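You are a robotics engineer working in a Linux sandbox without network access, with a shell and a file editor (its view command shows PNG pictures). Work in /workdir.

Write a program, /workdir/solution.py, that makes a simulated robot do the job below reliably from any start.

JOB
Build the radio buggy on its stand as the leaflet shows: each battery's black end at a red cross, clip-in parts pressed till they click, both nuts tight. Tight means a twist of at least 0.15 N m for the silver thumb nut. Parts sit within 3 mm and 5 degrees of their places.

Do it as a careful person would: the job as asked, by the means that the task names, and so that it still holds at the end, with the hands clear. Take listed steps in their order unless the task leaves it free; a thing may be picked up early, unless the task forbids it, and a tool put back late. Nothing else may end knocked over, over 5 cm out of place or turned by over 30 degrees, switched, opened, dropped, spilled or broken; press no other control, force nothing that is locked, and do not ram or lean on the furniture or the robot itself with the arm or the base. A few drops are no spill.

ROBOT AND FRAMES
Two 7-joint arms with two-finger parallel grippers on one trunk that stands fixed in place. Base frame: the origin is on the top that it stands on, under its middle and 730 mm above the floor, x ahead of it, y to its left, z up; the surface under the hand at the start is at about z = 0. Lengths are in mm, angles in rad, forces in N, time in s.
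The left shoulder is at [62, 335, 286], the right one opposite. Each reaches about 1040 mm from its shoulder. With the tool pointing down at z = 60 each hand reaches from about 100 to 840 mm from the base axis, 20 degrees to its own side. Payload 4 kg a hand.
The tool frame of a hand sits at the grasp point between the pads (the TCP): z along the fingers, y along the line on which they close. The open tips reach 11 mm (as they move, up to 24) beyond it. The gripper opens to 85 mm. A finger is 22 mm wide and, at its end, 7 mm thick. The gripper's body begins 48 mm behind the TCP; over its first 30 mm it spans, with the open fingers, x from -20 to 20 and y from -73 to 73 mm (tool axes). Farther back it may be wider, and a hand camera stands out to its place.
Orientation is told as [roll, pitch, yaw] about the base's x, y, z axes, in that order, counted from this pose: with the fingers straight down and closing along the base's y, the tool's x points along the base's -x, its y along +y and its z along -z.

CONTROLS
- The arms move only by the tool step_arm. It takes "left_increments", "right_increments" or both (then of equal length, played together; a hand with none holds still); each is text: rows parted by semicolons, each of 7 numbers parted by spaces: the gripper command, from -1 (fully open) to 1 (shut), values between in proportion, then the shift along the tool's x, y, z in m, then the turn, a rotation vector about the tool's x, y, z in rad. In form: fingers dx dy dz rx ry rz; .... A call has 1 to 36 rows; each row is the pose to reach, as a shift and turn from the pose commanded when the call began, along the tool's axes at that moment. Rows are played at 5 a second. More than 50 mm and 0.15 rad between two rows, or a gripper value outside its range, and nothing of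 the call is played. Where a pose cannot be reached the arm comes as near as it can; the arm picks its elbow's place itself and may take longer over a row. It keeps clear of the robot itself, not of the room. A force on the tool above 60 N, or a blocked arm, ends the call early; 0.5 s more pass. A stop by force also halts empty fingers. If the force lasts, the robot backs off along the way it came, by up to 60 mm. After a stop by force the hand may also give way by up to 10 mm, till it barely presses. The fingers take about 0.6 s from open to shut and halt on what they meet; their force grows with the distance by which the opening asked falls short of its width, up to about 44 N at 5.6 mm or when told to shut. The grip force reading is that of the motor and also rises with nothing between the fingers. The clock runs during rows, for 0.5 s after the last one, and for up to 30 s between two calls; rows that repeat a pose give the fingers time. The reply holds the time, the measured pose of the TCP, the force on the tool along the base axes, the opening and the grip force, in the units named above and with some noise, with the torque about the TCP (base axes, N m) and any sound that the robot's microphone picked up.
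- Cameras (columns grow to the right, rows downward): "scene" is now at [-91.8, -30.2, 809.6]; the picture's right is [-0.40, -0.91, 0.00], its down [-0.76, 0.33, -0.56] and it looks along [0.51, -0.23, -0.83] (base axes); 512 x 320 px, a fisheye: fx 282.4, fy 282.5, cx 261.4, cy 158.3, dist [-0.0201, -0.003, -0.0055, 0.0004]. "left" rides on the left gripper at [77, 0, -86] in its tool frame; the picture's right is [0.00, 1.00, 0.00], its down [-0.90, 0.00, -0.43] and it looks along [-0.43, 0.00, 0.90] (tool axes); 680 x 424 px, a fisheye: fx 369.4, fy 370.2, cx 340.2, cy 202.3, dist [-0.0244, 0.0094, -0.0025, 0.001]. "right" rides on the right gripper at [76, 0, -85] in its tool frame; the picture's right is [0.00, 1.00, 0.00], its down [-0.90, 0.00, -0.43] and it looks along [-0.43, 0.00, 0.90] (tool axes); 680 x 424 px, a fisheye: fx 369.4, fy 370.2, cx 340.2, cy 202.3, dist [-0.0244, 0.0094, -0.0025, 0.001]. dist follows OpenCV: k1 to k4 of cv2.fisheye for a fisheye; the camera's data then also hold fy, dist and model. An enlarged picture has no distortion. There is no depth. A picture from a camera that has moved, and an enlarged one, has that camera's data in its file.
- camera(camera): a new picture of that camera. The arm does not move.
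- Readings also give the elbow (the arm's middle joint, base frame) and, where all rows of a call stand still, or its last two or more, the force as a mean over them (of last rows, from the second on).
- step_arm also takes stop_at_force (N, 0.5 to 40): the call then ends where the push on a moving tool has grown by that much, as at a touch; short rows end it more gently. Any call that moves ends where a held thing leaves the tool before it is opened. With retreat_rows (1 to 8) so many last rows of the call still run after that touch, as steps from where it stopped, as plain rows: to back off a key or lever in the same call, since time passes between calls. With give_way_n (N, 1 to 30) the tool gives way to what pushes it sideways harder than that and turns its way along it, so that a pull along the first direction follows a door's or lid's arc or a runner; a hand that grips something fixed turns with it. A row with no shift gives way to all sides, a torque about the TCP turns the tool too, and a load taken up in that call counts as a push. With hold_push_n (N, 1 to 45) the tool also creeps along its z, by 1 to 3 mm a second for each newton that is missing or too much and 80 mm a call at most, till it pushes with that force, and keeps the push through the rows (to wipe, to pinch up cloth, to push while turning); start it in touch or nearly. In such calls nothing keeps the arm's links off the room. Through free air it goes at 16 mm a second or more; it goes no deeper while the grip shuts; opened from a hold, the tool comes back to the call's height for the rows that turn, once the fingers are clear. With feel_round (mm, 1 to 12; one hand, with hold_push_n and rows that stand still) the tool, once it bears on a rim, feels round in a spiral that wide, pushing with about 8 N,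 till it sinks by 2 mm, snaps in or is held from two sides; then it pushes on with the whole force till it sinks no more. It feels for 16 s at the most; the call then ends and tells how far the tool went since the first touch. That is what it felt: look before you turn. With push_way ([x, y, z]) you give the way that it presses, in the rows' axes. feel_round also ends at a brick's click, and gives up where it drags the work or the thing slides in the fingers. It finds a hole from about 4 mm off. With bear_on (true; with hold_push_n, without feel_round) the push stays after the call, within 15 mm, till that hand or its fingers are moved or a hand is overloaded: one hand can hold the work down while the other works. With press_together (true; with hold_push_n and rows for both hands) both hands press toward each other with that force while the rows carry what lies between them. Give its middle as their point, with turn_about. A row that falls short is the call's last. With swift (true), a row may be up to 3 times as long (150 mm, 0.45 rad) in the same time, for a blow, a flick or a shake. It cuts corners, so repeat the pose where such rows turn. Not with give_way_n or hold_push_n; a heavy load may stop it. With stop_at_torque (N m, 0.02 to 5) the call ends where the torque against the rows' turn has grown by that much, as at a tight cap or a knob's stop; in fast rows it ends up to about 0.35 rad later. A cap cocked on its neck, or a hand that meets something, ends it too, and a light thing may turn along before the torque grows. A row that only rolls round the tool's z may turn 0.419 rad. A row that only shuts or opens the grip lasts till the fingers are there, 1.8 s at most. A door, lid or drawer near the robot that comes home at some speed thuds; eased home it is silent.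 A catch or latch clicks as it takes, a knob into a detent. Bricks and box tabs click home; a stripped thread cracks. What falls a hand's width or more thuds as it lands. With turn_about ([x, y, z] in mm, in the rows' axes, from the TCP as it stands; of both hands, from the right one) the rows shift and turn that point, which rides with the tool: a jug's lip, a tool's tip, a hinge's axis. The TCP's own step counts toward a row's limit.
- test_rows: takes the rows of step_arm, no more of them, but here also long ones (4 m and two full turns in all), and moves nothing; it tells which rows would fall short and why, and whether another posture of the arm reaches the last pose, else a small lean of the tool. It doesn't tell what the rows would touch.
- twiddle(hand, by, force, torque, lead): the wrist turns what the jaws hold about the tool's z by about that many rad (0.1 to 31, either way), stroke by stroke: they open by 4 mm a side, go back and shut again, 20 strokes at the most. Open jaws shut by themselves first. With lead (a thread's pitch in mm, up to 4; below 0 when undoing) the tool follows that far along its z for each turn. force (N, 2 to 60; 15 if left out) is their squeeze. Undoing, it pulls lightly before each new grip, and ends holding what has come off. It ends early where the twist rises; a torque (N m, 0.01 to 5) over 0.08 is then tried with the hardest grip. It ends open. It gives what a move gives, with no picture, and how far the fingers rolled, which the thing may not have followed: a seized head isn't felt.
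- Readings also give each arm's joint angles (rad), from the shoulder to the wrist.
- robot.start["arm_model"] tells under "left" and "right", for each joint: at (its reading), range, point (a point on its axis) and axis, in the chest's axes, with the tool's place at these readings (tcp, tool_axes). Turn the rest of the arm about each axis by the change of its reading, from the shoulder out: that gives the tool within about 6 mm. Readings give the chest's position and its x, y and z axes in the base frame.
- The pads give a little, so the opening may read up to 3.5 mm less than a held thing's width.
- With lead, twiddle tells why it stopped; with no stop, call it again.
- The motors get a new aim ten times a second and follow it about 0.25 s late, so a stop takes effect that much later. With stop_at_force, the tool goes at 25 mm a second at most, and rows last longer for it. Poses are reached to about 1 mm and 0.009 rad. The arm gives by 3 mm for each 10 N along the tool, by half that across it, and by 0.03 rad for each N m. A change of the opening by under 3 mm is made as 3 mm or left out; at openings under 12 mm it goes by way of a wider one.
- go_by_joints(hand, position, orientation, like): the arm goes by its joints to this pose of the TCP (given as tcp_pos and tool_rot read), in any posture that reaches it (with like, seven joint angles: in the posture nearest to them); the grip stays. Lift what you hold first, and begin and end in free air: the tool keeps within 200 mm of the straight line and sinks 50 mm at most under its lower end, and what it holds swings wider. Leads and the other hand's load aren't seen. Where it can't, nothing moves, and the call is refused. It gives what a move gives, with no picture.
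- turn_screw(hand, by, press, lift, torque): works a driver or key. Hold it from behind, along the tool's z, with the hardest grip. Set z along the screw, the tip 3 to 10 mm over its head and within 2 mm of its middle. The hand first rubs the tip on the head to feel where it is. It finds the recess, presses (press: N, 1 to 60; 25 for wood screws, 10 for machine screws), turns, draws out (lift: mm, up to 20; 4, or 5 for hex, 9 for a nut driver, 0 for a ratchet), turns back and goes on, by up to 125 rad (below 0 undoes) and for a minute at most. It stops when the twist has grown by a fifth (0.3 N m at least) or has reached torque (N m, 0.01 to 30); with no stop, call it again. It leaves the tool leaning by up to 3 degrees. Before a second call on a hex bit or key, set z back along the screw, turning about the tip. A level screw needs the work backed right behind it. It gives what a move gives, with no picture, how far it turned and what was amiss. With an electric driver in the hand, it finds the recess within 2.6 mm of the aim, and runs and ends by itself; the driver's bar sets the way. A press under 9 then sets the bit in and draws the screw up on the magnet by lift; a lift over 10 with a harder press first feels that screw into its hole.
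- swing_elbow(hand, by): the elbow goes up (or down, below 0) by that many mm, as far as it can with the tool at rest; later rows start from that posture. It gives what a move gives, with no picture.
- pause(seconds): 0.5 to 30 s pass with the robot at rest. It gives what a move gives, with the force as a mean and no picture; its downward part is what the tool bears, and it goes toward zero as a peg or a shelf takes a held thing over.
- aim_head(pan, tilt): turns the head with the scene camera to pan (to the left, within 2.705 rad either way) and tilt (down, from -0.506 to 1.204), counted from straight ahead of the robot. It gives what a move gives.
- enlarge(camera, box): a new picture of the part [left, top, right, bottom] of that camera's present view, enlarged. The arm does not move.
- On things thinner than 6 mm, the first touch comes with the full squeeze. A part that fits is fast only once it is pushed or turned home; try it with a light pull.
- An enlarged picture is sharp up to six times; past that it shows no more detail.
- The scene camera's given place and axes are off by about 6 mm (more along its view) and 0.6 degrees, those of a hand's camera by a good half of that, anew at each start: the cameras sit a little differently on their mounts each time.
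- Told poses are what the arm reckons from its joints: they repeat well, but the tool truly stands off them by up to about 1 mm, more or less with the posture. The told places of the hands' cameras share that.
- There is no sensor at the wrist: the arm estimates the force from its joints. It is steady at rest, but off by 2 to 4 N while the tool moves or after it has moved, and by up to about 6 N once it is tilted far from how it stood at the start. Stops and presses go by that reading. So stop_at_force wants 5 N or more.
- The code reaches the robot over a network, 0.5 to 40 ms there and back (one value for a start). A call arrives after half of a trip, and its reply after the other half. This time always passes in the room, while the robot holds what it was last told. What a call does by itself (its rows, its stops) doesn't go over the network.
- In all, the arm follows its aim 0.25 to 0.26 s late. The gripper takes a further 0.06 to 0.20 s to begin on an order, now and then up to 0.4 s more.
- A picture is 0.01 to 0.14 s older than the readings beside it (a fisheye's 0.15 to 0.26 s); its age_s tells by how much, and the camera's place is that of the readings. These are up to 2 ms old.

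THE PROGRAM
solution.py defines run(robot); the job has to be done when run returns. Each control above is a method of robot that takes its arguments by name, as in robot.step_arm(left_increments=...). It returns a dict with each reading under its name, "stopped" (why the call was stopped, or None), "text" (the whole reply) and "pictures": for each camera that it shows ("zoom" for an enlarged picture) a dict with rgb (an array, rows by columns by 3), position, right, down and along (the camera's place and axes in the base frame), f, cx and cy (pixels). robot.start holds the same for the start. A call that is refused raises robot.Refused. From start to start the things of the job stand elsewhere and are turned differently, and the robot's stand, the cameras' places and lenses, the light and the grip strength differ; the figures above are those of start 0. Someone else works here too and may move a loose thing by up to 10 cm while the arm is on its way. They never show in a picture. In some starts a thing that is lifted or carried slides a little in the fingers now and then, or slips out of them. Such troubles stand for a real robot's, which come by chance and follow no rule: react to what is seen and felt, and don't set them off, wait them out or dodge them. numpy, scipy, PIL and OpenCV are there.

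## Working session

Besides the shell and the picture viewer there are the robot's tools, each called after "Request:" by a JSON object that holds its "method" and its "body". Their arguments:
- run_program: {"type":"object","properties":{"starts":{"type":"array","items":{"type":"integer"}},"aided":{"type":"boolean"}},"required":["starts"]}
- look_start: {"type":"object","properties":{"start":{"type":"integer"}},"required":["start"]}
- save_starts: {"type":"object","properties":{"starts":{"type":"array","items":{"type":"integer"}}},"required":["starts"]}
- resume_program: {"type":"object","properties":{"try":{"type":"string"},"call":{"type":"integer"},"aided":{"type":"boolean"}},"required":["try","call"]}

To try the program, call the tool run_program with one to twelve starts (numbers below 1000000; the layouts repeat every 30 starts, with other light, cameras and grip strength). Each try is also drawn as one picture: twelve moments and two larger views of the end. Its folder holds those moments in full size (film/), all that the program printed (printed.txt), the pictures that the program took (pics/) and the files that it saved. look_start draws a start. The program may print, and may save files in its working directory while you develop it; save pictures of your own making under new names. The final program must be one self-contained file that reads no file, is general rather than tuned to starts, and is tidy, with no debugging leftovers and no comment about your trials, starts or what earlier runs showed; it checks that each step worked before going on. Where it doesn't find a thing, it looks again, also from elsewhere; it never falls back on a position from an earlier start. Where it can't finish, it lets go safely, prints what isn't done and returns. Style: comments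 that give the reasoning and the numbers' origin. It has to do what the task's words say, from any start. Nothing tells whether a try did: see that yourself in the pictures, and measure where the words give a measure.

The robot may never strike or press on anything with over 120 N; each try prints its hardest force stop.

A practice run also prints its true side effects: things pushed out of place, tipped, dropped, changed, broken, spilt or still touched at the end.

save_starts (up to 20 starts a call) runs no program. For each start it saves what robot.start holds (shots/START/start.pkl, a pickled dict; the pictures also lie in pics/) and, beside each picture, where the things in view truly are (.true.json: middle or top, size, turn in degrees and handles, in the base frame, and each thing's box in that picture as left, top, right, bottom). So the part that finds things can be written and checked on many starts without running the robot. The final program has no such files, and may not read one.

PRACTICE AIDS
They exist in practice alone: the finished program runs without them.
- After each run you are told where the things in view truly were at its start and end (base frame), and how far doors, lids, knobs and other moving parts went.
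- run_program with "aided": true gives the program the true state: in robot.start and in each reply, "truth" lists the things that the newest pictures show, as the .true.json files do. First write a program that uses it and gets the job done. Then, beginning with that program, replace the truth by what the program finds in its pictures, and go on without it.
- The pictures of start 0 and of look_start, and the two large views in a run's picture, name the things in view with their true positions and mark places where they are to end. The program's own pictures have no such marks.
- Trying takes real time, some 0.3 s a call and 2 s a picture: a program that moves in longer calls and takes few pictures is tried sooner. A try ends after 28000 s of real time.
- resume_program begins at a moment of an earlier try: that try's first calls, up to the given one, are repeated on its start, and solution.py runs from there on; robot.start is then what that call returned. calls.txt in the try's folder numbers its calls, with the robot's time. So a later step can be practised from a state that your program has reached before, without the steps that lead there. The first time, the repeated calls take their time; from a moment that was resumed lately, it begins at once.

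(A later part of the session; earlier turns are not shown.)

```bash
cd /workdir && for f in tools/dev.py tools/truth.py tools/main_aided.py tools/mk.sh tools/lg.sh tools/t_head.py tools/t_find.py tools/surv.py tools/offline.py tools/t_plan.py tools/shown.py; do echo "#### $f"; cat $f; done
```

```text
#### tools/dev.py


import json, pickle, base64, zlib, time, traceback
np.set_printoptions(suppress=True, precision=2, linewidth=200)
KINDS_BY_NAME = {k.name: k for k in (MOTOR, REAR_AXLE, FRONT_AXLE, COVER, CLAMP, BATTERY, BUMPER, RECEIVER, BODY, NUT, WING, AERIAL)}
class DEV: calls = 0; notes = 0; clock = 0; robot = None; quiet = False
def keep(name, view, hand=None, **extra):
    cv2.imwrite(name + '.png', view.rgb[..., ::-1])
    T = view.told
    d = dict(position=T[:3, 3].tolist(), right=T[:3, 0].tolist(), down=T[:3, 1].tolist(), along=T[:3, 2].tolist(), f=view.told_f,
             cx=view.centre[0] + 0.5, cy=view.centre[1] + 0.5, mount=view.mount.offset.tolist(), **extra)
    if hand is not None: d.update(arm=hand.name, tool=hand.pose.tolist(), gap=hand.gap)
    json.dump(d, open(name + '.json', 'w'))
def odd(r):
    known = ('time_s', 'left_', 'right_', 'chest', 'head pan', 'left joints allow', 'right joints allow')
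    return ' | '.join(l for l in r['text'].split('\n') if l.strip() and not l.startswith(known))
def log(text):
    with open('log.txt', 'a') as f: f.write(text + '\n')
def solid_name(s):
    for k, v in globals().items():
        if v is s: return k
        if isinstance(v, Kind) and v.solid is s: return k + '.solid'
    return s.pieces
def note(*items, view=None, things=()):
    text = ' '.join('%.2f' % i if isinstance(i, (float, np.floating)) else str(i) for i in items)
    if view is not None:
        name = 'n%04d' % DEV.calls
        DEV.notes += 1
        cover = [(t.solid.pieces, t.pose) for t in view.cover]
        pickle.dump(dict(jpg=cv2.imencode('.png', view.rgb)[1], told=view.told, f=view.told_f, centre=view.centre, mount=view.mount.offset, cover=cover,
                         things=[(solid_name(t.solid), t.pose) for t in things], room=[(solid_name(t.solid), t.pose) for t in DEV.room.things], text=text), open(name + '_%d.pkl' % DEV.notes, 'wb'))
    log('%4d %6.1f  %s' % (DEV.calls, DEV.clock, text))
class Counting:
    def __init__(self, robot, start=None): self._r = robot; self.start = start or robot.start; self.Refused = robot.Refused; self.last = robot.start
    def __getattr__(self, name):
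        def call(**a):
            try: r = getattr(self._r, name)(**a)
            except self.Refused as e:
                h = a.get('hand', 'left'); log('REFUSED %s %s %s from %s %s' % (name, e, {k: np.round(v, 2) if isinstance(v, list) else str(v)[:80] for k, v in a.items()}, DEV.room.hands[0].session.reading[h + '_tcp_pos'], DEV.room.hands[0].session.reading[h + '_joint angles'])); raise
            DEV.calls += 1; DEV.clock = r.get('time_s', DEV.clock); self.last = r
            if name != 'enlarge' and (odd(r) or r.get('stopped')): log('%4d %6.1f    <%s> %s' % (DEV.calls, DEV.clock, name, odd(r)[:400]))
            return r
        return call
def checkpoint(b, tag, **extra):
    b.session.call('pause', seconds=0.5)
    room = b.room
    state = dict(calls=DEV.calls, tag=tag, start=b.session.robot.start, hands=[(h.mount.offset, h.asked_gap, h.resting) for h in b.hands],
                 chassis=room.chassis.pose, racks=[(solid_name(t.solid), t.pose) for t in room.racks], furniture=[(solid_name(t.solid), t.pose) for t in room.furniture[1:]],
                 parts=[(p.kind.name, p.pose, p.fitted) for p in room.parts], **extra)
    pickle.dump(state, open('state_%s.pkl' % tag, 'wb'))
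    log('CHECKPOINT %s call %d cpu %.0f' % (tag, DEV.calls, time.process_time()))
def unname(s): return eval(s) if isinstance(s, str) else Solid(s)
def restore(robot, state):
    b = Builder(Counting(robot, state['start'])); b.session.reading = robot.start; DEV.calls = state['calls']; room = DEV.room = b.room
    for h, (m, g, r) in zip(b.hands, state['hands']): h.mount.offset, h.asked_gap, h.resting = m, g, r; h.aim = h.pose
    room.chassis = Thing(CHASSIS, state['chassis']); room.racks = [Thing(unname(s), p) for s, p in state['racks']]
    room.furniture += [Thing(unname(s), p) for s, p in state['furniture']]
    for n, p, f in state['parts']: room.parts.append(Part(KINDS_BY_NAME[n], p)); room.parts[-1].fitted = f
    return b
#### tools/truth.py
def truth_kind(name):
    return {'geared rear axle': REAR_AXLE, 'plain front axle': FRONT_AXLE, 'buggy body': BODY, 'toy motor': MOTOR, 'gearbox cover': COVER, 'axle clamp': CLAMP,
            'orange battery': BATTERY, 'radio receiver': RECEIVER, 'buggy bumper': BUMPER, 'silver thumb nut': NUT, 'buggy aerial': AERIAL, 'buggy wing': WING}.get(name)
def truth_part(t):
    k = truth_kind(t['name']); yaw = np.radians(t['yaw']); R = np.eye(4)
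    if k is MOTOR: yaw -= np.pi / 2; R = turn(Y * np.pi / 2)
    if k is WING: R = turn(-Y * np.radians(t['tilt']))
    return Part(k, shift(t['centre']) @ turn(Z * yaw) @ R @ shift(-k.solid.middle))
def truth_fixed(T):
    xa, ya = [t['centre'][:2] for t in T if t['name'] == 'buggy aerial'][0]; dx, yc = xa - 450, ya + 295
    out = [Thing(CHASSIS, shift(310 + dx, yc, DECK) @ turn(-Z * np.pi / 2)), Thing(BATTERY_RACK, shift(440 + dx, yc + 251, 0)), Thing(AERIAL_RACK, shift(450 + dx, yc - 295, 0))]
    for l in [t for t in T if t['name'] == 'buggy leaflet'][:1]:
        out.append(Thing(LEAFLET, shift(*l['centre'][:2], 0) @ turn(Z * np.radians(l['yaw'] + 90)) @ shift(-96.5, 0, 0)))
    return out, (dx, yc)
def truth_room(room, T):
    T = list({(t['name'], *t['centre']): t for t in T}.values())
    room.parts = [truth_part(t) for t in T if truth_kind(t['name'])]
    fixed, (dx, yc) = truth_fixed(T)
    room.chassis, room.racks = fixed[0], fixed[1:3]
    room.furniture += fixed[3:] + [
        Thing(Solid([box((-300, 900), (yc + 580, yc + 900), (0, 1200), 'robot')]), np.eye(4)),
        Thing(Solid([box((735 + dx, 900), (-1200, 1200), (0, 1200), 'robot')]), np.eye(4)),
        Thing(Solid([box((670 + dx, 900), (-1200, yc - 250), (170, 270), 'robot')]), np.eye(4))]
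#### tools/main_aided.py

def truth_of(b): 
    T = b.session.robot.last['truth']
    return T if isinstance(T, list) else T['things']
def aided_survey(b):
    S = b.session
    S.call('aim_head', pan=0, tilt=1.1)
    T = []
    for k, (u, v) in enumerate(itertools.product((60, 160, 260, 360), (60, 160))):
        view = S.enlarge('scene', (u - 10, v - 10, u + 110, v + 110))
        keep('tile%d' % k, view, truth=truth_of(b)); T += truth_of(b)
    for p in S.robot.start['truth'] if isinstance(S.robot.start['truth'], list) else S.robot.start['truth']['things']: T.append(p)
    truth_room(b.room, T)
    print(len(b.room.parts), 'parts')
def look_round(self, hand, part):
    view = hand.look(part.outline(25))
    near = [truth_part(t) for t in truth_of(self) if truth_kind(t['name']) is part.kind]
    before = part.pose
    if near:
        t = min(near, key=lambda t: np.linalg.norm(t.middle - part.middle))
        if np.linalg.norm(t.middle - part.middle) > 4: note('MOVED', t.middle - part.middle); part.pose = min((t.pose @ w for w in part.kind.twins), key=lambda p: apart(p, part.pose)[1])
    support = fit([view], part, self.room.things, lying_doubt(part, 3, 0.05))
    note('look', part.kind.name, support, part.pose[:3, 3] - before[:3, 3], np.degrees(rotvec(part.pose @ inv(before))), view=view, things=[part])
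Builder.look_round = look_round
def placed(b, hand, part, step):
    view = hand.look(part.outline(20)); seen = Part(part.kind, part.pose); ch = Thing(CHASSIS, b.room.chassis.pose)
    fit([view], ch, b.room.things[1:], (1.5, 1.5, 0.7, 0.002, 0.002, 0.004))
    s = fit([view], seen, [t for t in b.room.things if t is not part], (2, 2, 2, .05, .05, .05))
    note('placed', s, carry(inv(ch.pose), seen.pose[:3, 3]) - step.place[:3, 3], np.degrees(rotvec(seen.pose @ inv(part.pose))), view=view, things=[seen, ch])
def run(robot):
    try:
        if STATE is None:
            b = Builder(Counting(robot)); DEV.room = b.room
            aided_survey(b); b.park()
            for hand in b.hands: b.calibrate(hand)
            checkpoint(b, '0'); first = 0
        else:
            b = restore(robot, STATE); first = int(STATE['tag'])
        for k, step in list(enumerate(LEAFLET_STEPS))[first:first + COUNT]:
            part = [p for p in b.room.parts if p.kind is step.kind and not p.fitted][0]
            plan, tool = b.bring(part, step)
            hand = plan.hand
            if step.kind is NUT:
                for _ in range(6):
                    r = b.session.call('twiddle', hand=hand.name, by=31, force=15, torque=0.25, lead=0.8)
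                    hand.aim = hand.pose
                    note('twiddled', hand.pose[:3, 3] - tool[:3, 3], hand.gap, hand.read('ft_force'), hand.read('wrist_torque'), hand.joints, view=hand.look(part.outline(15)))
                    if 'twist' in r['text']: break
            b.let_go(part, plan)
            part.pose = shift(-step.let_go * Z) @ plan.goal; part.fitted = True
            placed(b, hand, part, step)
            if step.top is not None:
                part.pose = min((part.pose @ t for t in part.kind.twins), key=lambda p: apart(p, b.room.chassis.pose)[1])
                hand = b.press(part, step.top, (15, 35), hand)
                placed(b, hand, part, step)
            checkpoint(b, str(k + 1))
    except Exception:
        log(traceback.format_exc()); print(traceback.format_exc()[-150:])
COUNT = 3
#### tools/mk.sh
#!/bin/bash
# mk.sh [dev main file [state.pkl]]: library + dev helpers + main -> solution.py
cd /workdir
if [ -n "$1" ]; then
  cat src/[a-y]_*.py tools/dev.py tools/truth.py > solution.py
  if [ -n "$2" ]; then python3 -c "
import sys,zlib,base64,pickle
d=open('$2','rb').read(); print('STATE = pickle.loads(zlib.decompress(base64.b64decode(%r)))'%base64.b64encode(zlib.compress(d))); print('resume at call',pickle.loads(d)['calls'],file=sys.stderr)" >> solution.py; else echo "STATE = None" >> solution.py; fi
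  cat "$1" >> solution.py
else cat src/*.py > solution.py; fi
python3 -m py_compile solution.py && rm -rf __pycache__
#### tools/lg.sh
#!/bin/bash
grep -v -E "went|calibrate|REFUSED" /workdir/runs/$1*/log.txt | sed -e 's/stopped in row \([0-9]*\) (.* hand): the force on the tool changed by as much as was asked.*/FORCE STOP/' -e 's/  */ /g' | cut -c1-${2:-170}
#### tools/t_head.py
exec(open('/workdir/tools/t_find.py').read())
DBG=0
KIT=[s.kind for s in LEAFLET_STEPS]
for n in map(int,sys.argv[1:]):
    d,V,T=survey(n); room=start(n); t=time.time()
    ok=find_room(room,V); fixed,(dx,yc)=truth_fixed(T); off=(room.chassis.pose-fixed[0].pose)[:3,3]
    def err(a,b): return '(%.0f %.0f %.0f°)'%(*(a.pose-b.pose)[:2,3]-off[:2],np.degrees(rotvec(a.pose@inv(b.pose))[2]))
    print(n,ok,'off',off[:2].round(),'table',np.array(room.table[1])-off[:2]-(dx,yc),*[err(a,b) for a,b in zip([room.chassis,*room.racks,room.furniture[1]],fixed)],'%.0fs'%(time.time()-t),end=' ')
    top=TopView(V,*room.table,1.5); top.mask(room)
    for th in room.things: top.explain(th)
    F=find_parts(top,room,KIT,[Part(AERIAL,r.pose@shift(0,0,12)) for r in room.racks if r.solid is AERIAL_RACK]); print('%.0fs'%(time.time()-t))
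    P=[truth_part(t) for t in T if truth_kind(t['name'])]; used=[]; line=''
    for p in F:
        q=min([q for q in P if q.kind is p.kind],key=lambda q:np.linalg.norm(q.middle-p.middle)); e=np.linalg.norm(p.middle-q.middle-off)
        a=np.degrees(min(apart(p.pose@w,q.pose)[1] for w in p.kind.twins))
        if e<25: used.append(q)
        if e>14 or a>12 or p.info[1]<0.45 or p.info[4]<0.7: line+=' %s%s e%.0f a%.0f s%.0f q%.2f v%.1f r%.2f E%.2f;'%('FALSE ' if e>=25 else '',p.kind.name,e,a,*p.info)
    print('   ',line,' MISSING',[(q.kind.name,round(float(top.covered(q)[2]),1)) for q in P if q not in used])
    show(top,room.things+F,'/workdir/view/f%d.png'%n)
#### tools/t_find.py
exec(open('/workdir/tools/offline.py').read())
src=open('/workdir/tools/surv.py').read(); exec(src[src.index('def survey'):]); src=open('/workdir/tools/meas.py').read(); exec(src[src.index('def overlay'):src.index('def bundle')])
def show(top,things,f='/workdir/view/a.png'):
    t=top.tone; g=t[...,0]-(t[...,1]-t[...,2])/3
    im=np.clip(np.exp(np.stack([g-t[...,2],g,g+t[...,1]],-1))*1.2,0,255); im[~top.seen]*=0.4
    im=im.astype('uint8')
    for th in things:
        c,p,_=top.covered(th); m=np.zeros(top.seen.shape,'uint8'); m[c]=1; m=cv2.morphologyEx(m,cv2.MORPH_CLOSE,np.ones((3,3)))
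        im[(cv2.dilate(m,np.ones((3,3)))-m)>0]=(255,255,0)
    im=im[::-1,::-1].copy()
    if f: cv2.imwrite(f,im)
    return im
def start(n):
    S=Session(Fake(n)); H=[Hand(S,'left'),Hand(S,'right')]; return Room(H)
#### tools/surv.py
exec(open('/workdir/tools/meas.py').read())
def survey(n):
    d=pickle.load(open(glob.glob('/workdir/runs/02[45]_start%d/survey.pkl'%n)[0],'rb'))
    views=[View(t['pictures']['zoom']) for t in d['tiles']]
    T={}
    for t in [*d['tiles'],d['start'],d['aimed']]:
        for x in t['truth']: T[(x['name'],*x['centre'])]=x
    return d,views,list(T.values())
def ortho(views,xs=(-200,850),ys=(-850,750),s=1.5,z=0):
    gx,gy=np.meshgrid(np.arange(xs[1],xs[0],-s),np.arange(ys[1],ys[0],-s),indexing='ij')
    P=np.stack([gx,gy,gx*0+z],-1); out=np.zeros(P.shape,'uint8'); best=np.zeros(gx.shape)
    for v in views:
        px=v.pixels(P); m=np.minimum(px,v.size-1-px).min(-1); im=sample(v.rgb,px); k=m>best; out[k]=im[k]; best[k]=m[k]
    return out
#### tools/offline.py
import sys, json, glob, pickle, time
exec(''.join(open(f).read() for f in sorted(glob.glob('/workdir/src/[a-y]_*.py')))+open('/workdir/tools/truth.py').read())
np.set_printoptions(suppress=True, precision=2, linewidth=200)
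class Fake:
    def __init__(s,n): s.start=pickle.load(open('/workdir/shots/%d/start.pkl'%n,'rb'))
def setup(n):
    S=Session(Fake(n)); H=[Hand(S,'left'),Hand(S,'right')]; room=Room(H)
    T=[]
    for f in glob.glob('/workdir/shots/%d/pics/*.true.json'%n):
        J=json.load(open(f)); T+=J if isinstance(J,list) else J['things']
    truth_room(room,T)
    for h in H: h.resting=room.parking(h)
    return room,H
#### tools/t_plan.py
exec(open('/workdir/tools/offline.py').read())
ST=[(MOTOR,(-66,-6.5,13),0),(REAR_AXLE,(-82,0,13),0),(COVER,(-76,0,0),0),(FRONT_AXLE,(82,0,13),0),(CLAMP,(82,0,0),0),(BATTERY,(-8,BAYS[0],7),3.5),(BATTERY,(-8,BAYS[1],7),3.5),(BATTERY,(-8,0,7),9.5),
(BUMPER,(110,0,0),0),(RECEIVER,(38,0,0),0),(BODY,(0,0,32),0),(NUT,(-44,0,34.5),0),(NUT,(60,0,34.5),0),(AERIAL,(-76,13,35.6),0),(WING,(-110.4,0,0),0)]
for n in map(int,sys.argv[1:]):
    room,H=setup(n); print('start',n,len(room.parts))
    for kind,pos,up in ST:
        P=[p for p in room.parts if p.kind is kind and not p.fitted]
        goal=room.chassis.pose@shift(pos)
        if not P: room.parts.append(Part(kind,goal)); room.parts[-1].fitted=True; continue
        t=time.time(); pl=plan_move(room,P[0],[P[0].pose],[shift(up*Z)@goal],H)
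        if pl is None: print('  %-14s NONE'%kind.name,P[0].middle.round(),'%.1fs'%(time.time()-t))
        else:
            A,B=pl.start@pl.grip,pl.goal@pl.grip; tip=carry(inv(room.chassis.pose)@B,(0,0,tip_reach(pl.hold.width)))
            print('  %-14s %-5s cost %.2f ax %d open %2d lean %2.0f %2.0f'%(kind.name,pl.hand.name,pl.cost,pl.hold.axis,pl.opening,np.degrees(lean(A)),np.degrees(lean(B))),'tip',tip.round(1),'cam',(inv(room.chassis.pose)@B)[:3,0].round(1),'%.1fs'%(time.time()-t))
        P[0].pose=goal; P[0].fitted=True
#### tools/shown.py
"""shown.py run [calls...]: sheet of noted views with model edges"""
exec(open('/workdir/tools/meas.py').read())
def unname(s): return eval(s) if isinstance(s, str) else Solid(s)
def load_note(f):
    d=pickle.load(open(f,'rb')); T=d['told']; m=Mount(); m.offset=d['mount']
    v=View(dict(rgb=cv2.imdecode(d['jpg'],1),position=T[:3,3],right=T[:3,0],along=T[:3,2],f=d['f'],cx=d['centre'][0]+.5,cy=d['centre'][1]+.5),m)
    v.cover=[Thing(Solid(p),T) for p,T in d['cover']]
    v.things=[Thing(unname(s),T) for s,T in d['things']]
    v.room=[Thing(unname(s),T) for s,T in d['room']]
    v.others=[t for t in v.room if not any(t.solid is u.solid and np.linalg.norm(t.middle-u.middle)<12 for u in v.things)]
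    v.text=d['text']; return v
def notes(run,calls):
    fs=sorted(glob.glob('/workdir/runs/%s*/n[0-9]*.pkl'%run),key=lambda f:[int(x) for x in f.split('/n')[-1][:-4].split('_')])
    by={int(f.split('/n')[-1][:4]):f for f in fs}
    return [by[c] for c in (calls or by)]
if __name__=='__main__' and sys.argv[0].endswith('shown.py'):
    a=sys.argv[2:]; raw='raw' in a; a=[int(x) for x in a if x!='raw']
    ims=[]
    for f in notes(sys.argv[1],a):
        v=load_note(f); im=overlay(v,[] if raw else v.things,others=v.others)
        cv2.putText(im,f.split('/n')[-1][:4]+' '+v.text[:22],(5,22),0,0.7,(0,255,255),2); ims.append(im)
    n=len(ims); cols=1 if n==1 else 2 if n<=4 else 3 if n<=9 else 4 if n<=16 else 6
    sheet(ims,cols,sc=min(1,2.2/cols))
```

```bash
cd /workdir && export OMP_NUM_THREADS=1 OPENBLAS_NUM_THREADS=1 && (python3 tools/t_head.py 0 1 2 3 4 5 6 7 8 9 > /tmp/h1.txt 2>&1 & python3 tools/t_head.py 10 11 12 13 14 15 16 17 18 19 > /tmp/h2.txt 2>&1; wait); cat /tmp/h1.txt /tmp/h2.txt | cut -c1-420
```

```text
0 True off [-13.   6.] table [720.71 576.33] (0 0 -0°) (-2 -6 180°) (-3 69 180°) (-3 -5 -0°) 4s 31s
     bumper e9 a179 s1115 q0.62 v1.0 r0.00 E0.61; body e22 a90 s578 q0.30 v0.2 r0.31 E0.74; FALSE motor e698 a179 s218 q0.40 v1.0 r0.40 E0.49; FALSE aerial e70 a0 s-678 q-1.10 v1.0 r0.00 E0.09;  MISSING [('motor', 1.0), ('battery', 1.0), ('aerial', 1.0), ('wing', 1.0)]
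1 True off [-3.  1.] table [732.28 586.78] (0 0 -0°) (-1 -4 -0°) (-3 58 -180°) (-0 1 -0°) 2s 21s
     bumper e9 a178 s1127 q0.63 v1.0 r0.01 E0.60; FALSE aerial e751 a92 s36 q0.37 v0.3 r0.23 E0.48;  MISSING [('motor', 0.6), ('battery', 1.0), ('battery', 1.0), ('thumb nut', 1.0), ('aerial', 1.0)]
2 True off [-12.   6.] table [729.24 585.31] (0 0 -0°) (-1 -4 180°) (-3 64 -180°) (1 1 -1°) 2s 20s
     bumper e8 a179 s929 q0.60 v1.0 r0.14 E0.64; FALSE motor e572 a113 s474 q0.64 v1.0 r0.19 E0.62; FALSE aerial e621 a91 s98 q0.48 v1.0 r0.49 E0.65;  MISSING [('front axle', 1.0), ('motor', 1.0), ('battery', 1.0), ('aerial', 1.0), ('wing', 1.0)]
3 True off [-1. 12.] table [733.48 589.11] (0 0 0°) (-1 -1 -0°) (-1 3 -0°) (2 -1 0°) 2s 23s
     wing e4 a5 s971 q0.33 v1.0 r0.07 E0.68; battery e2 a1 s306 q0.37 v1.0 r0.00 E0.85; aerial e3 a0 s-267 q-0.41 v1.0 r0.08 E0.74;  MISSING [('motor', 1.0), ('gearbox cover', 0.0), ('battery', 1.0)]
4 True off [3. 7.] table [738.03 589.92] (0 0 -0°) (1 -2 180°) (-2 67 180°) 2s 22s
     wing e4 a177 s1944 q0.49 v1.0 r0.20 E0.84; battery e3 a5 s341 q0.41 v1.0 r0.02 E0.79; FALSE aerial e66 a1 s-286 q-0.78 v0.6 r0.00 E0.36;  MISSING [('motor', 1.0), ('bumper', 1.0), ('aerial', 1.0)]
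5 True off [-5.  0.] table [736.85 587.66] (0 0 -0°) (0 -2 0°) (-1 62 180°) (4 0 0°) 2s 20s
     wing e2 a1 s720 q0.25 v1.0 r0.05 E0.87; bumper e8 a90 s1001 q0.67 v1.0 r0.12 E0.54; FALSE aerial e61 a0 s-667 q-1.05 v1.0 r0.00 E0.06;  MISSING [('body', 0.0), ('motor', 1.0), ('battery', 1.0), ('aerial', 1.0)]
6 True off [-1.  6.] table [741.89 600.12] (0 0 0°) (-1 3 -180°) (4 52 -180°) (6 7 0°) 1s 24s
     bumper e7 a176 s1255 q0.73 v1.0 r0.04 E0.60; axle clamp e5 a89 s1336 q0.87 v1.0 r0.15 E0.54; wing e5 a1 s711 q0.36 v0.8 r0.08 E0.91; battery e6 a1 s354 q0.44 v1.0 r0.01 E0.90; motor e8 a90 s239 q0.36 v1.0 r0.00 E0.97; FALSE aerial e968 a92 s69 q0.33 v0.4 r0.09 E0.39;  MISSING [('body', 0.0), ('battery', 1.0), ('battery', 1.0), ('aerial', 1.0)]
7 True off [-9. -3.] table [740.76 594.94] (0 0 -1°) (2 -3 -1°) (-4 60 179°) 2s 28s
     body e11 a180 s8926 q0.75 v1.0 r0.01 E0.63; bumper e11 a176 s1101 q0.67 v1.0 r0.09 E0.58; battery e5 a1 s272 q0.34 v1.0 r0.04 E0.90; FALSE aerial e57 a1 s-596 q-1.08 v1.0 r0.00 E0.08;  MISSING [('motor', 0.0), ('receiver', 1.0), ('aerial', 1.0)]
8 True off [4. 1.] table [740.43 584.63] (0 0 -0°) (1 -3 -1°) (-2 1 -0°) (3 4 -1°) 2s 27s
     body e3 a180 s7764 q0.67 v1.0 r0.00 E0.84; bumper e11 a178 s1299 q0.65 v1.0 r0.00 E0.82; FALSE motor e367 a27 s308 q0.52 v1.0 r0.29 E0.48; aerial e2 a1 s-209 q-0.36 v1.0 r0.00 E0.78;  MISSING [('motor', 1.0), ('battery', 0.9), ('wing', 1.0)]
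9 True off [-7. -6.] table [738.98 582.59] (0 0 0°) (-2 -1 0°) (1 -4 0°) 2s 24s
     bumper e7 a176 s1055 q0.75 v1.0 r0.21 E0.51; battery e2 a1 s305 q0.39 v1.0 r0.07 E0.90; aerial e4 a0 s-347 q-0.59 v1.0 r0.00 E0.62;  MISSING [('motor', 1.0)]
10 True off [-2.  4.] table [734.26 584.41] (0 0 -0°) (-1 -2 -180°) (0 63 -180°) 3s 32s
     bumper e9 a180 s1019 q0.63 v1.0 r0.12 E0.70; thumb nut e10 a6 s432 q0.85 v1.0 r0.05 E0.69; motor e5 a90 s321 q0.55 v1.0 r0.01 E0.84; FALSE aerial e61 a0 s-650 q-1.02 v1.0 r0.02 E0.10;  MISSING [('body', 0.0), ('battery', 1.0), ('aerial', 1.0)]
11 True off [ 1. -8.] table [737.33 586.32] (0 0 -0°) (0 -3 -0°) (-0 -6 0°) (3 -1 0°) 2s 23s
     wing e0 a1 s774 q0.35 v1.0 r0.01 E0.82; FALSE bumper e29 a104 s1174 q0.91 v1.0 r0.17 E0.53; aerial e3 a0 s-287 q-0.46 v1.0 r0.00 E0.89;  MISSING [('motor', 1.0), ('battery', 1.0), ('battery', 1.0), ('bumper', 1.0), ('thumb nut', 0.6)]
12 True off [-2.  2.] table [731.37 579.8 ] (0 0 -0°) (-2 -4 -180°) (-1 67 -180°) (1 -0 -0°) 2s 22s
     bumper e9 a179 s1186 q0.64 v1.0 r0.01 E0.57; battery e7 a1 s343 q0.43 v1.0 r0.02 E0.82; battery e5 a0 s360 q0.43 v1.0 r0.00 E0.77; FALSE motor e742 a125 s461 q0.71 v1.0 r0.32 E0.57; FALSE aerial e67 a0 s-677 q-1.06 v1.0 r0.00 E0.08;  MISSING [('motor', 1.0), ('aerial', 1.0), ('wing', 1.0)]
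13 True off [-0. -1.] table [738.47 588.55] (0 0 -0°) (1 -2 -0°) (-1 62 180°) (3 -1 -0°) 2s 22s
     bumper e10 a179 s1230 q0.65 v1.0 r0.00 E0.88; gearbox cover e1 a0 s616 q0.28 v0.8 r0.00 E0.96; battery e3 a1 s313 q0.40 v1.0 r0.00 E0.86; battery e3 a1 s235 q0.31 v1.0 r0.05 E0.52; FALSE aerial e60 a1 s-699 q-1.09 v1.0 r0.00 E0.07;  MISSING [('motor', 1.0), ('battery', 1.0), ('aerial', 1.0)]
14 True off [-2. -6.] table [737.48 585.09] (0 0 0°) (-2 -1 -180°) (2 62 -180°) (4 -5 0°) 2s 19s
     body e10 a180 s7619 q0.68 v0.9 r0.12 E0.59; FALSE bumper e181 a117 s508 q0.46 v1.0 r0.18 E0.49; FALSE aerial e189 a91 s141 q0.62 v0.4 r0.27 E0.47;  MISSING [('motor', 1.0), ('receiver', 0.1), ('bumper', 0.3), ('aerial', 1.0), ('wing', 1.0)]
15 True off [-8.  2.] table [731.08 583.12] (0 0 -0°) (-0 -6 -0°) (-4 67 180°) (-0 -5 -0°) 2s 18s
     body e5 a180 s7352 q0.62 v1.0 r0.07 E0.62; bumper e8 a178 s1231 q0.82 v1.0 r0.21 E0.56; battery e4 a2 s324 q0.40 v1.0 r0.00 E0.83; battery e5 a1 s261 q0.33 v1.0 r0.00 E0.88; FALSE aerial e68 a1 s-657 q-1.06 v1.0 r0.00 E0.08;  MISSING [('motor', 1.0), ('receiver', 0.1), ('aerial', 1.0), ('wing', 0.0)]
16 True off [-7. -3.] table [723.74 571.47] (0 0 -0°) (-2 -11 179°) (-4 67 180°) (-3 -1 -0°) 2s 20s
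     gearbox cover e8 a180 s2345 q0.81 v1.0 r0.02 E0.60; axle clamp e15 a1 s1513 q0.70 v1.0 r0.00 E0.73; bumper e8 a179 s619 q0.61 v1.0 r0.27 E0.71; battery e12 a3 s366 q0.45 v1.0 r0.00 E0.89; FALSE aerial e68 a0 s-541 q-0.99 v1.0 r0.00 E0.06;  MISSING [('motor', 1.0), ('battery', 1.0), ('battery', 1.0), ('aerial', 1.0)]
17 True off [-0. -4.] table [730.08 582.77] (0 0 0°) (-3 -3 1°) (2 -4 1°) (-30 16 -4°) 2s 18s
     bumper e3 a180 s963 q0.58 v1.0 r0.00 E0.98; motor e7 a90 s302 q0.50 v1.0 r0.00 E0.90;  MISSING [('body', 0.0), ('battery', 0.3), ('thumb nut', 0.9), ('thumb nut', 0.0), ('aerial', 0.0), ('wing', 0.0)]
18 True off [-4. -1.] table [735.12 586.48] (0 0 -0°) (-0 -2 0°) (0 63 -180°) (2 6 -6°) 2s 21s
     bumper e8 a90 s1198 q0.60 v1.0 r0.01 E0.72; FALSE motor e332 a165 s214 q0.77 v0.4 r0.21 E0.28; FALSE aerial e65 a0 s-657 q-1.08 v1.0 r0.00 E0.08;  MISSING [('body', 0.0), ('motor', 1.0), ('battery', 1.0), ('aerial', 1.0)]
19 True off [-6.  1.] table [734.7  590.53] (0 0 -0°) (0 -1 -0°) (-2 1 -0°) (2 5 -1°) 2s 23s
     battery e0 a1 s284 q0.37 v1.0 r0.00 E0.91; aerial e1 a0 s-259 q-0.43 v1.0 r0.03 E0.74;  MISSING [('motor', 1.0), ('axle clamp', 0.0), ('bumper', 1.0)]
```

```bash
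cd /workdir && for r in 015 020 021 022; do tools/lg.sh $r 150 | grep -E "plan|down|pushed|heard|placed|twiddled|line up|touch|pressed" | grep -v "pushed 8" | cut -c12-140; done | head -150
```

```text
an motor left 0.08 False 0.00 0.00
lan motor right 3.19 True 1.05 0.52
ine up 0.87 [-0.76 0.14 0.53] [-0.35 -0.16 10.21] [-0.29 1.12 -0.35]
ine up 0.87 [-0.59 0.05 0.42] [-0.34 -0.4 7.01] [-0.2 0.77 0.25]
ine up 0.85 [-0.49 -0.04 0.53] [0.64 0.13 6.68] [ 0.3 -0.53 0.06]
own [ 0.44 1.04 -0.05] [0.4 2.1 2.5] [0.27 0.15 0.18]
step_arm> heard: snap
ushed 15 [ 0.64 1.64 -1.25] [ 0. 1.9 13.4]
ushed 25 [ 0.64 1.64 -1.45] [-0.7 -0.4 25.1]
laced 0.87 [0.09 0.32 0.19] [ 0.73 -1.06 -1.22]
ouch [-0.82 0.03 0.03] [0.5 0. 1.1]
ressed 15 [-0.62 0.13 -0.17] [-1.3 -2. 15.2]
ressed 35 [-0.52 0.33 -0.27] [-4.2 -5.1 34.7]
laced 0.93 [-0.08 0.09 -0.15] [-0.66 0.16 0.82]
lan rear axle right 1.35 True 0.00 0.00
 = b.bring(part, step)
(part, plan)
n rear axle right 1.52 True 0.00 0.00
line up 0.72 [ 0.07 0.54 -0.3 ] [-1.08 0.61 18.53] [ 0.23 -0.6 0.4 ]
down [0.42 0.11 1.13] [ 1. -2.3 5.8] [ 0.09 -0.04 0.07]
placed 0.78 [0.13 0.67 0.5 ] [1.47 0.28 0.22]
plan gearbox cover left 0.64 True 0.00 0.00
line up 0.75 [-0.83 0.61 0.23] [-1.35 -0.36 32.78] [0.39 1.05 0.34]
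line up 0.77 [-0.9 0.7 0.37] [-0.37 0.1 30.2 ] [ 0.11 -0.05 -0.07]
down [ 0.13 -0.3 1.2 ] [-1.4 0.5 5.6] [0.09 0.15 0.03]
pushed 14 [ 0.33 -0.4 0.8 ] [-2.6 2.7 13.4]
<step_arm> heard: snap
pushed 20 [ 0.23 -0.3 -0.4 ] [-1.9 4.1 17.1]
pushed 28 [ 0.33 -0.4 -0.5 ] [-4.1 7.5 28.5]
placed 0.88 [-0.13 -0.51 0.77] [ 0.08 1.43 -1.19]
touch [-0.38 0.3 -0.17] [0.3 1. 1.5]
pressed 15 [-0.38 0.2 -0.47] [-1.8 4.6 14.9]
pressed 35 [-0.18 0.1 -0.77] [-5.1 10.4 34.7]
placed 0.83 [-0.2 -0.31 0.53] [ 0.12 1.23 -1.11]
plan front axle right 1.59 True 0.00 0.00
line up 0.64 [ 0.06 -1.11 -0.13] [ 0.75 -0.29 16.41] [-0.28 -1.39 0.42]
line up 0.65 [ 0.56 -0.07 0.74] [-0.94 0.9 13.24] [ 0.06 0.16 -0.31]
down [ 0.66 -0. -0.06] [ 0.5 -0.9 3.3] [-0.03 0.37 0.08]
placed 0.75 [0.39 1.19 0.7 ] [-2.01 -0.48 -0.3 ]
plan axle clamp left 0.72 True 0.00 0.00
line up 0.81 [-0.48 0.45 0.02] [ 0.88 -0.37 14.33] [ 0.09 -0.47 0.43]
down [ 0.58 -0.17 0.73] [-0.6 0.6 4.4] [-0.01 0.06 -0.02]
pushed 14 [ 0.68 -0.37 0.53] [-1.6 2.9 13.7]
<step_arm> heard: snap
pushed 20 [ 0.58 -0.07 -0.47] [-1.7 7.8 19.8]
pushed 28 [ 0.68 -0.07 -0.47] [-3. 11.1 27.6]
placed 0.89 [0.09 0.14 0.27] [-0.14 -0.19 -0.2 ]
touch [-0.35 -0.2 0.03] [0.7 0.7 2.6]
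pressed 15 [-0.35 -0.2 -0.27] [-1.4 5.6 14.5]
pressed 35 [-0.15 -0.2 -0.57] [-5.2 14.8 35.9]
placed 0.87 [0.08 1.01 0.07] [ 0.04 -1.26 -0.2 ]
plan battery left 0.05 True 0.00 0.00
line up 0.83 [-0.33 0.48 0.37] [-0.3 -0.26 19.6 ] [-0.3 -0.11 0.34]
down [-0.1 -0.36 4. ] [0.3 1.1 5.2] [ 0.09 0.34 -0.01]
placed 0.94 [-0.32 0.09 3.64] [-0.51 1.1 0.19]
<step_arm> heard: snap | FORCE STOP
touch [ 0.53 -0.13 -0.17] [0.4 0.5 2.9]
pressed 15 [ 1.13 -0.33 -0.57] [-0.4 4.7 16.4]
pressed 35 [ 1.33 -0.53 -0.87] [-3.2 10.9 34.6]
placed 0.95 [ 0.77 -0.23 0.24] [-2.17 0.36 0.52]
plan battery left 0.10 True 0.00 0.00
line up 0.86 [0.63 0.1 1.21] [-0.27 0.48 19.15] [0.01 0.07 0.13]
down [0.33 0.58 3.55] [-1.5 3.2 3.9] [-0.05 0.07 0.06]
placed 0.95 [-0.29 0.48 4.04] [-0.15 -1.38 -0.51]
touch [-0.97 0.14 4.63] [ 0.8 1.8 -0.1]
<step_arm> heard: snap
pressed 15 [ 0.13 -0.26 -0.77] [-1.8 4.3 14.9]
pressed 35 [ 1.13 -0.36 -1.17] [-3.6 9.5 34.9]
placed 0.95 [-0.61 0.56 -1.89] [-0.3 -1.87 -0.63]
plan battery left 0.04 True 0.00 0.00
line up 0.87 [ 0.01 -0.67 -0.28] [ 0.13 0.29 19.78] [0.04 0.19 0.4 ]
down [ 0.23 -0.21 8.58] [-0.5 -0.1 0.6] [-0.11 0.01 0.15]
placed 0.91 [-0.52 -0.5 4.87] [-0.44 0.25 0.82]
<step_arm> heard: snap | FORCE STOP
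touch [0.18 0. 3.53] [-0.2 1.1 -0.1]
pressed 15 [ 0.58 -0.7 -0.67] [-1. 4.2 15.4]
pressed 35 [ 0.98 -0.9 -1.07] [-3. 10.8 35.1]
placed 0.90 [ 0.42 0.54 -0.38] [-1.84 -0.93 -0.65]
plan bumper right 0.37 True 0.26 0.26
plan bumper right 0.38 True 0.26 0.26
line up 0.85 [ 0.41 -0.56 0.09] [ 0.07 -0.01 18.1 ] [-0.32 -0.17 0.05]
down [ 0.47 -0.21 0.4 ] [ 1.6 1.1 -0.7] [-0.09 0.41 0.19]
pushed 14 [ 0.77 -0.31 -0.3 ] [-0.1 1.1 13.9]
<step_arm> heard: snap
pushed 20 [ 0.67 -0.91 -1.2 ] [-1.8 -1.1 21.6]
pushed 28 [ 0.77 -0.91 -1.4 ] [-2.1 -1.1 27.5]
placed 1.00 [ 0.64 -0.19 -1.04] [1.12 0.36 0.12]
touch [-0.05 0.1 0.13] [ 0.8 -0.1 -0.4]
pressed 15 [0.05 0. 0.03] [-1.8 -1. 16.3]
pressed 35 [ 0.35 0. -0.17] [-4.1 -2. 33.4]
placed 1.00 [ 0.38 0.26 -1.05] [1.04 0.35 0.24]
plan receiver left 2.26 True 0.52 0.52
line up 0.89 [-0.91 -0.05 -0.17] [ 0.32 -0.18 13.64] [0.57 0.16 0.13]
down [ 0.02 -0.48 2.74] [2.6 3.4 2.3] [-0.4 0.34 -0.11]
pushed 14 [ 0.32 -0.88 2.34] [ 1.3 7.5 14.1]
<step_arm> heard: snap
pushed 20 [ 0.22 -0.48 1.44] [ 0.7 6. 20.1]
pushed 28 [ 0.22 -0.48 1.34] [-0.6 8.8 27.4]
placed 0.91 [ 0.65 -0.13 1.21] [-2.46 0.59 -0.11]
touch [0.01 0. 0.33] [-0.3 1.1 1.1]
pressed 15 [ 0.31 -0.8 0.23] [-3. 6. 14.2]
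pressed 35 [ 0.41 -0.8 0.13] [-7. 13.4 34.5]
placed 0.98 [ 0.45 -0.67 1.51] [-0.43 0.52 0. ]
plan body right 1.50 True 0.52 0.52
line up 0.74 [ 0.03 0.26 -0.13] [-0.41 -0.63 24.05] [-0.6 -0.07 -0.11]
down [-0.01 -0.03 0.05] [-1.2 0.5 5.1] [-0.13 0.02 0.07]
pushed 14 [ 0.09 -0.03 0.05] [-2. -0.2 14.2]
placed 0.89 [-1.14 -0.02 -0.65] [0.03 0.17 0.09]
an thumb nut right 0.13 True 0.00 0.00
line up 0.95 [-1.59 -0.43 -0.25] [ 0.02 -1.72 20.22] [-0.36 0.27 0.17]
down [ 0.32 -0.62 4.52] [ 0.2 -0.3 0.6] [-0.07 0.15 0.12]
twiddled [0.12 0.18 2.92] 38.80 [ 0.6 -0.6 0.4] [ 0.18 -0.02 -0.06] [ 1.65 0.76 1.41 2.17 -0.89 1.04 -3.06]
twiddled [-0.38 -0.42 3.72] 38.40 [ 2.4 -0.9 -0.4] [0.19 0.25 0.11] [ 1.65 0.75 1.4 2.17 -0.88 1.03 -3.07]
twiddled [ 0.02 -0.52 3.62] 38.40 [0.4 1.5 0. ] [-0.14 0.09 -0.03] [ 1.27 0.43 0.7 2.15 -0.41 0.71 -1.43]
placed 0.89 [-0.67 0.96 2.53] [-0.33 -0.72 -7.34]
an thumb nut right 0.03 True 0.00 0.00
line up 0.00 [0. 0. 0.] [-0.57 0.85 20.32] [-0.74 0.23 -0.04]
down [-0.07 1.45 3.12] [-0.7 -0.5 2. ] [ 0.18 -0.21 0.06]
twiddled [0.43 2.85 0.72] 38.80 [ 0.6 -0.3 0.6] [ 0.16 -0.05 -0.2 ] [ 1.43 1.06 1.84 2.35 -1.04 1.4 -3.06]
 twiddled [0.03 3.45 0.42] 38.80 [-0.5 -1.7 -0.3] [ 0.36 -0.21 -0.02] [ 1.46 0.83 1.65 2.34 -0.96 1.13 -3.07]
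 twiddled [-1.07 2.75 -0.78] 38.80 [ 1.1 -0.2 -2.5] [ 0.18 0.18 -0.08] [ 1.09 0.33 0.83 2.35 -0.47 0.61 -0.99]
 placed 0.82 [1.06 1.46 2.75] [-0.34 -0.13 -6.99]
 plan aerial right 0.66 True 0.26 0.26
 line up 0.81 [0.12 0.33 1.9 ] [ 0.24 -0. 13.82] [-0.82 0.45 -0.32]
 down [-0.06 -0.4 -1.08] [ 0.6 -0.6 -0.2] [ 0.06 0.09 -0.03]
 pushed 14 [ 0.24 -0.3 -1.58] [-1.1 -2.4 14. ]
 <step_arm> heard: snap
 pushed 20 [ 0.04 -0.5 -2.88] [-1.6 -3.9 19.9]
 pushed 28 [ 0.14 -0.4 -2.88] [-3. -3.7 28.9]
 placed 0.92 [-0.17 0.65 0.74] [ 0.64 -0.11 -1.07]
 plan wing right 0.07 False 0.00 0.02
 plan wing left 1.67 True 0.54 0.79
 line up 0.80 [-0.47 -0.07 -3.63] [ 0.19 -2.2 46.66] [-1.74 0.3 0.19]
 line up 0.75 [-0.3 0.58 -0.58] [-0.33 0.01 36.66] [-0.99 -0.19 0.04]
 line up 0.85 [-1.08 0.76 -2.54] [ 0.1 -0.82 43.1 ] [ 0.17 -0.09 -0.09]
 down [-0.4 -1.52 3.9 ] [1.5 2.5 3. ] [-0.49 0.3 0.05]
 pushed 14 [-0.4 -1.82 3.2 ] [ 0.2 5.8 15. ]
 <step_arm> heard: snap
 pushed 20 [-0.3 -1.32 2.2 ] [ 0.1 6.7 17.9]
 pushed 28 [-0.1 -1.32 2.1 ] [-0.6 8. 27.6]
 placed 0.88 [ 0.25 -0.02 -0.21] [-0.21 -0.14 0.1 ]
 touch [-0.36 0.3 0.23] [-0.6 1.7 1.2]
 pressed 15 [-0.16 0. 0.13] [-2.6 4.9 14.9]
 pressed 35 [ 0.04 -0.2 0.03] [-6.2 10. 36.3]
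 placed 0.85 [0.16 0.89 1.85] [ 0.79 -0.73 -0.21]
```

```bash
cd /workdir && for r in 015 020 021 022; do tools/lg.sh $r 150 | grep -E "plan|in hand|look|grasp" | cut -c11-110; done | grep -v -E "Trouble|self|File" | head -90
```

```text
lan motor left 0.08 False 0.00 0.00
ook motor 0.95 [-0.71 -0.13 -0.09] [-0.1 0.05 -0.03]
rasp 34.00 33.70 [-0.1 0.05 -0.23] [-0.6 -0.4 -0.1]
in hand 0.99 [0.15 0.41 0.31] [-0.43 1.33 -0.81]
in hand 0.99 [-0.3 0.09 0.43] [-0.25 -0.44 -0.57]
plan motor right 3.19 True 1.05 0.52
look motor 0.95 [0.18 1.15 0.13] [-0.04 -0.15 -0.41]
grasp 34.00 33.70 [ 0.02 -0.02 0.33] [ 1.1 0.7 -0.3]
in hand 0.96 [0.16 0.04 1.48] [0.04 0.76 0.07]
in hand 0.93 [-0.78 0.02 0.95] [ 0.06 -1.2 0.05]
in hand 0.89 [-0.28 0.04 0.15] [ 0.04 -0.69 -0.13]
in hand 0.91 [ 0.17 -0.05 -0.05] [0.08 0.71 0.11]
plan rear axle right 1.35 True 0.00 0.00
look rear axle 0.75 [-0.75 0.38 0.16] [0.04 0.18 0.18]
 grasp 31.60 47.00 [0.44 0.04 0.22] [-0.1 -0.4 0.7]
l = b.bring(part, step)
p(part, plan)
ution.py", line 1310, in grasp
an rear axle right 1.52 True 0.00 0.00
look rear axle 0.75 [-0.7 1.35 0.35] [ 0.04 0.17 -0.01]
 grasp 31.60 47.00 [ 0.28 -0.32 -0.29] [ 1.9 -1. 1.9]
 in hand 0.79 [-1.35 -0.19 0.19] [-0.18 -0.58 0.07]
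 in hand 0.80 [ 0.19 0.05 -0.38] [-0.19 -0.56 -0.16]
 plan gearbox cover left 0.64 True 0.00 0.00
 look gearbox cover 0.94 [-0.27 0.41 0.35] [-0.1 0.04 -0.08]
 grasp 46.00 46 [ 0.56 -0.37 0.2 ] [-0.4 0.1 0.9]
 in hand 0.95 [-0.05 0.05 0.58] [-0.17 -0.32 -0.26]
 in hand 0.94 [ 0.34 0.03 -0.48] [-0.36 1.24 -0.17]
 in hand 0.94 [ 0.03 0.05 -0.05] [-0.18 -0.11 -0.1 ]
 plan front axle right 1.59 True 0.00 0.00
 look front axle 0.75 [-1.26 0.36 0.36] [-0.06 0.25 0.31]
 grasp 31.60 47.00 [ 0.46 0.23 -0.32] [ 0.6 0. -0.8]
 in hand 0.81 [-1.41 0.23 -0.69] [ 0.1 -0.78 0.3 ]
 in hand 0.78 [0.01 0.13 0.67] [-0.13 1.26 -0.23]
 in hand 0.79 [ 0.09 -0.01 -0.14] [-0.12 0. 0.01]
 plan axle clamp left 0.72 True 0.00 0.00
 look axle clamp 0.88 [0.17 0.03 0.16] [-0.07 -0.05 -0.2 ]
 grasp 28.00 28 [ 0.23 -0.06 0.18] [-0.8 1. -0.2]
 in hand 0.91 [-0.06 0.35 0.36] [ 0.12 -0.74 -0.14]
 in hand 0.90 [-0.08 0.09 0.02] [-0.04 -0.44 -0.11]
 plan battery left 0.05 True 0.00 0.00
 look battery 0.92 [-0.38 0.42 -0.73] [-0.1 -0.22 -0.1 ]
 grasp 14.00 14 [-0.36 0.11 0.15] [0.7 0.2 0.8]
 in hand 0.85 [-0.45 0.53 -0.19] [-0.07 -0.24 -0.23]
 in hand 0.84 [ 0.18 0.1 -0.17] [-0.11 0.16 0.02]
 plan battery left 0.10 True 0.00 0.00
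 look battery 0.87 [-0.54 -0.05 -0.75] [-0.01 0.3 0.12]
 grasp 14.00 14 [0.07 0.12 0.53] [0.4 0.6 0.7]
 in hand 0.88 [-0.38 0.43 0.01] [-0.02 -0.38 -0.06]
 in hand 0.84 [ 0.17 0.27 -0.17] [-0.08 0.18 -0.29]
 plan battery left 0.04 True 0.00 0.00
 look battery 0.90 [-0.22 0.1 -0.71] [-0.16 -0.13 0.21]
 grasp 14.00 14 [-0.09 -0.04 -0.12] [-1.1 0. 1.3]
 in hand 0.84 [-1.01 0.22 -0.16] [-0.03 -0.21 -0.09]
 in hand 0.82 [-0.14 0.18 0.18] [-0.09 -0.06 -0.17]
 plan bumper right 0.37 True 0.26 0.26
 look bumper 0.97 [-1. 0.53 -0.92] [ 0.13 -0.12 0.24]
 plan bumper right 0.38 True 0.26 0.26
 look bumper 0.97 [-0.17 -0.24 -0.25] [ 0.12 -0.04 -0.14]
 grasp 62.00 62 [-0.23 -0.15 -0.47] [-1.7 0.1 -1.2]
 in hand 0.98 [-0.09 -0.06 -0.4 ] [0.09 0.79 0.11]
 in hand 0.96 [-0.21 -0.06 0.57] [-0.18 -0.31 0.06]
 plan receiver left 2.26 True 0.52 0.52
 look receiver 1.00 [-1.28 0.29 0.4 ] [-0.04 0.04 -0.41]
 grasp 36.00 36 [ 0.29 0.07 -0.4 ] [0.6 1.5 2.8]
 in hand 0.96 [0.01 0.29 0.4 ] [ 0.65 -0.39 -0.8 ]
 in hand 0.93 [ 0.33 -0.04 -0.51] [ 0.08 -0.38 0.05]
 plan body right 1.50 True 0.52 0.52
 look body 0.96 [0.89 0.88 0.19] [ 0.01 -0.19 -0.21]
 grasp 56.00 56 [-0.42 0.32 -0.32] [0.7 1.2 2.2]
 in hand 0.91 [-0.75 0.39 -0.38] [ 0.43 -0.16 -0.12]
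 in hand 0.86 [-0.37 0.02 0.45] [ 0.04 -0.27 0.06]
lan thumb nut right 0.13 True 0.00 0.00
 look thumb nut 0.74 [-0.12 0. 0.07] [ 0.07 -0.03 0. ]
 grasp 26.00 25.60 [-0.24 -0.43 0.43] [-0.5 -0.1 -0.5]
 in hand 0.80 [-0.49 -0.4 -0.26] [-0.09 -0.82 -0.04]
 in hand 0.85 [-0.75 -0.04 1.41] [ 0.1 0.32 -0.02]
lan thumb nut right 0.03 True 0.00 0.00
 look thumb nut 0.75 [-0.04 -0.46 0.08] [-0.12 -0.04 0. ]
 grasp 26.00 25.60 [-0.21 0.14 -0.16] [-0.3 -1.1 1.2]
 in hand 0.76 [-1.04 0.14 0.43] [-0.12 1.04 -0.08]
 in hand 0.85 [-0.8 0. 1.81] [-0.04 0.78 -0.08]
3 plan aerial right 0.66 True 0.26 0.26
8 look aerial 0.80 [-0.24 0.31 0.04] [0.29 0.02 0. ]
0 grasp 12.40 11.80 [0.11 0.07 0.18] [0.4 0.4 0.5]
2 in hand 0.91 [-0.36 -0.02 0.65] [ 0.11 0.58 -0.05]
6 in hand 0.86 [-0.33 0.01 0.73] [-0.12 0.56 -0.05]
0 plan wing right 0.07 False 0.00 0.02
9 look wing 0.78 [ 0.18 -0.65 -0.36] [ 0.51 -0.12 -0.29]
4 grasp 20.00 20 [ 0.34 -0.07 -0.13] [ 1. -0.8 0.7]
```

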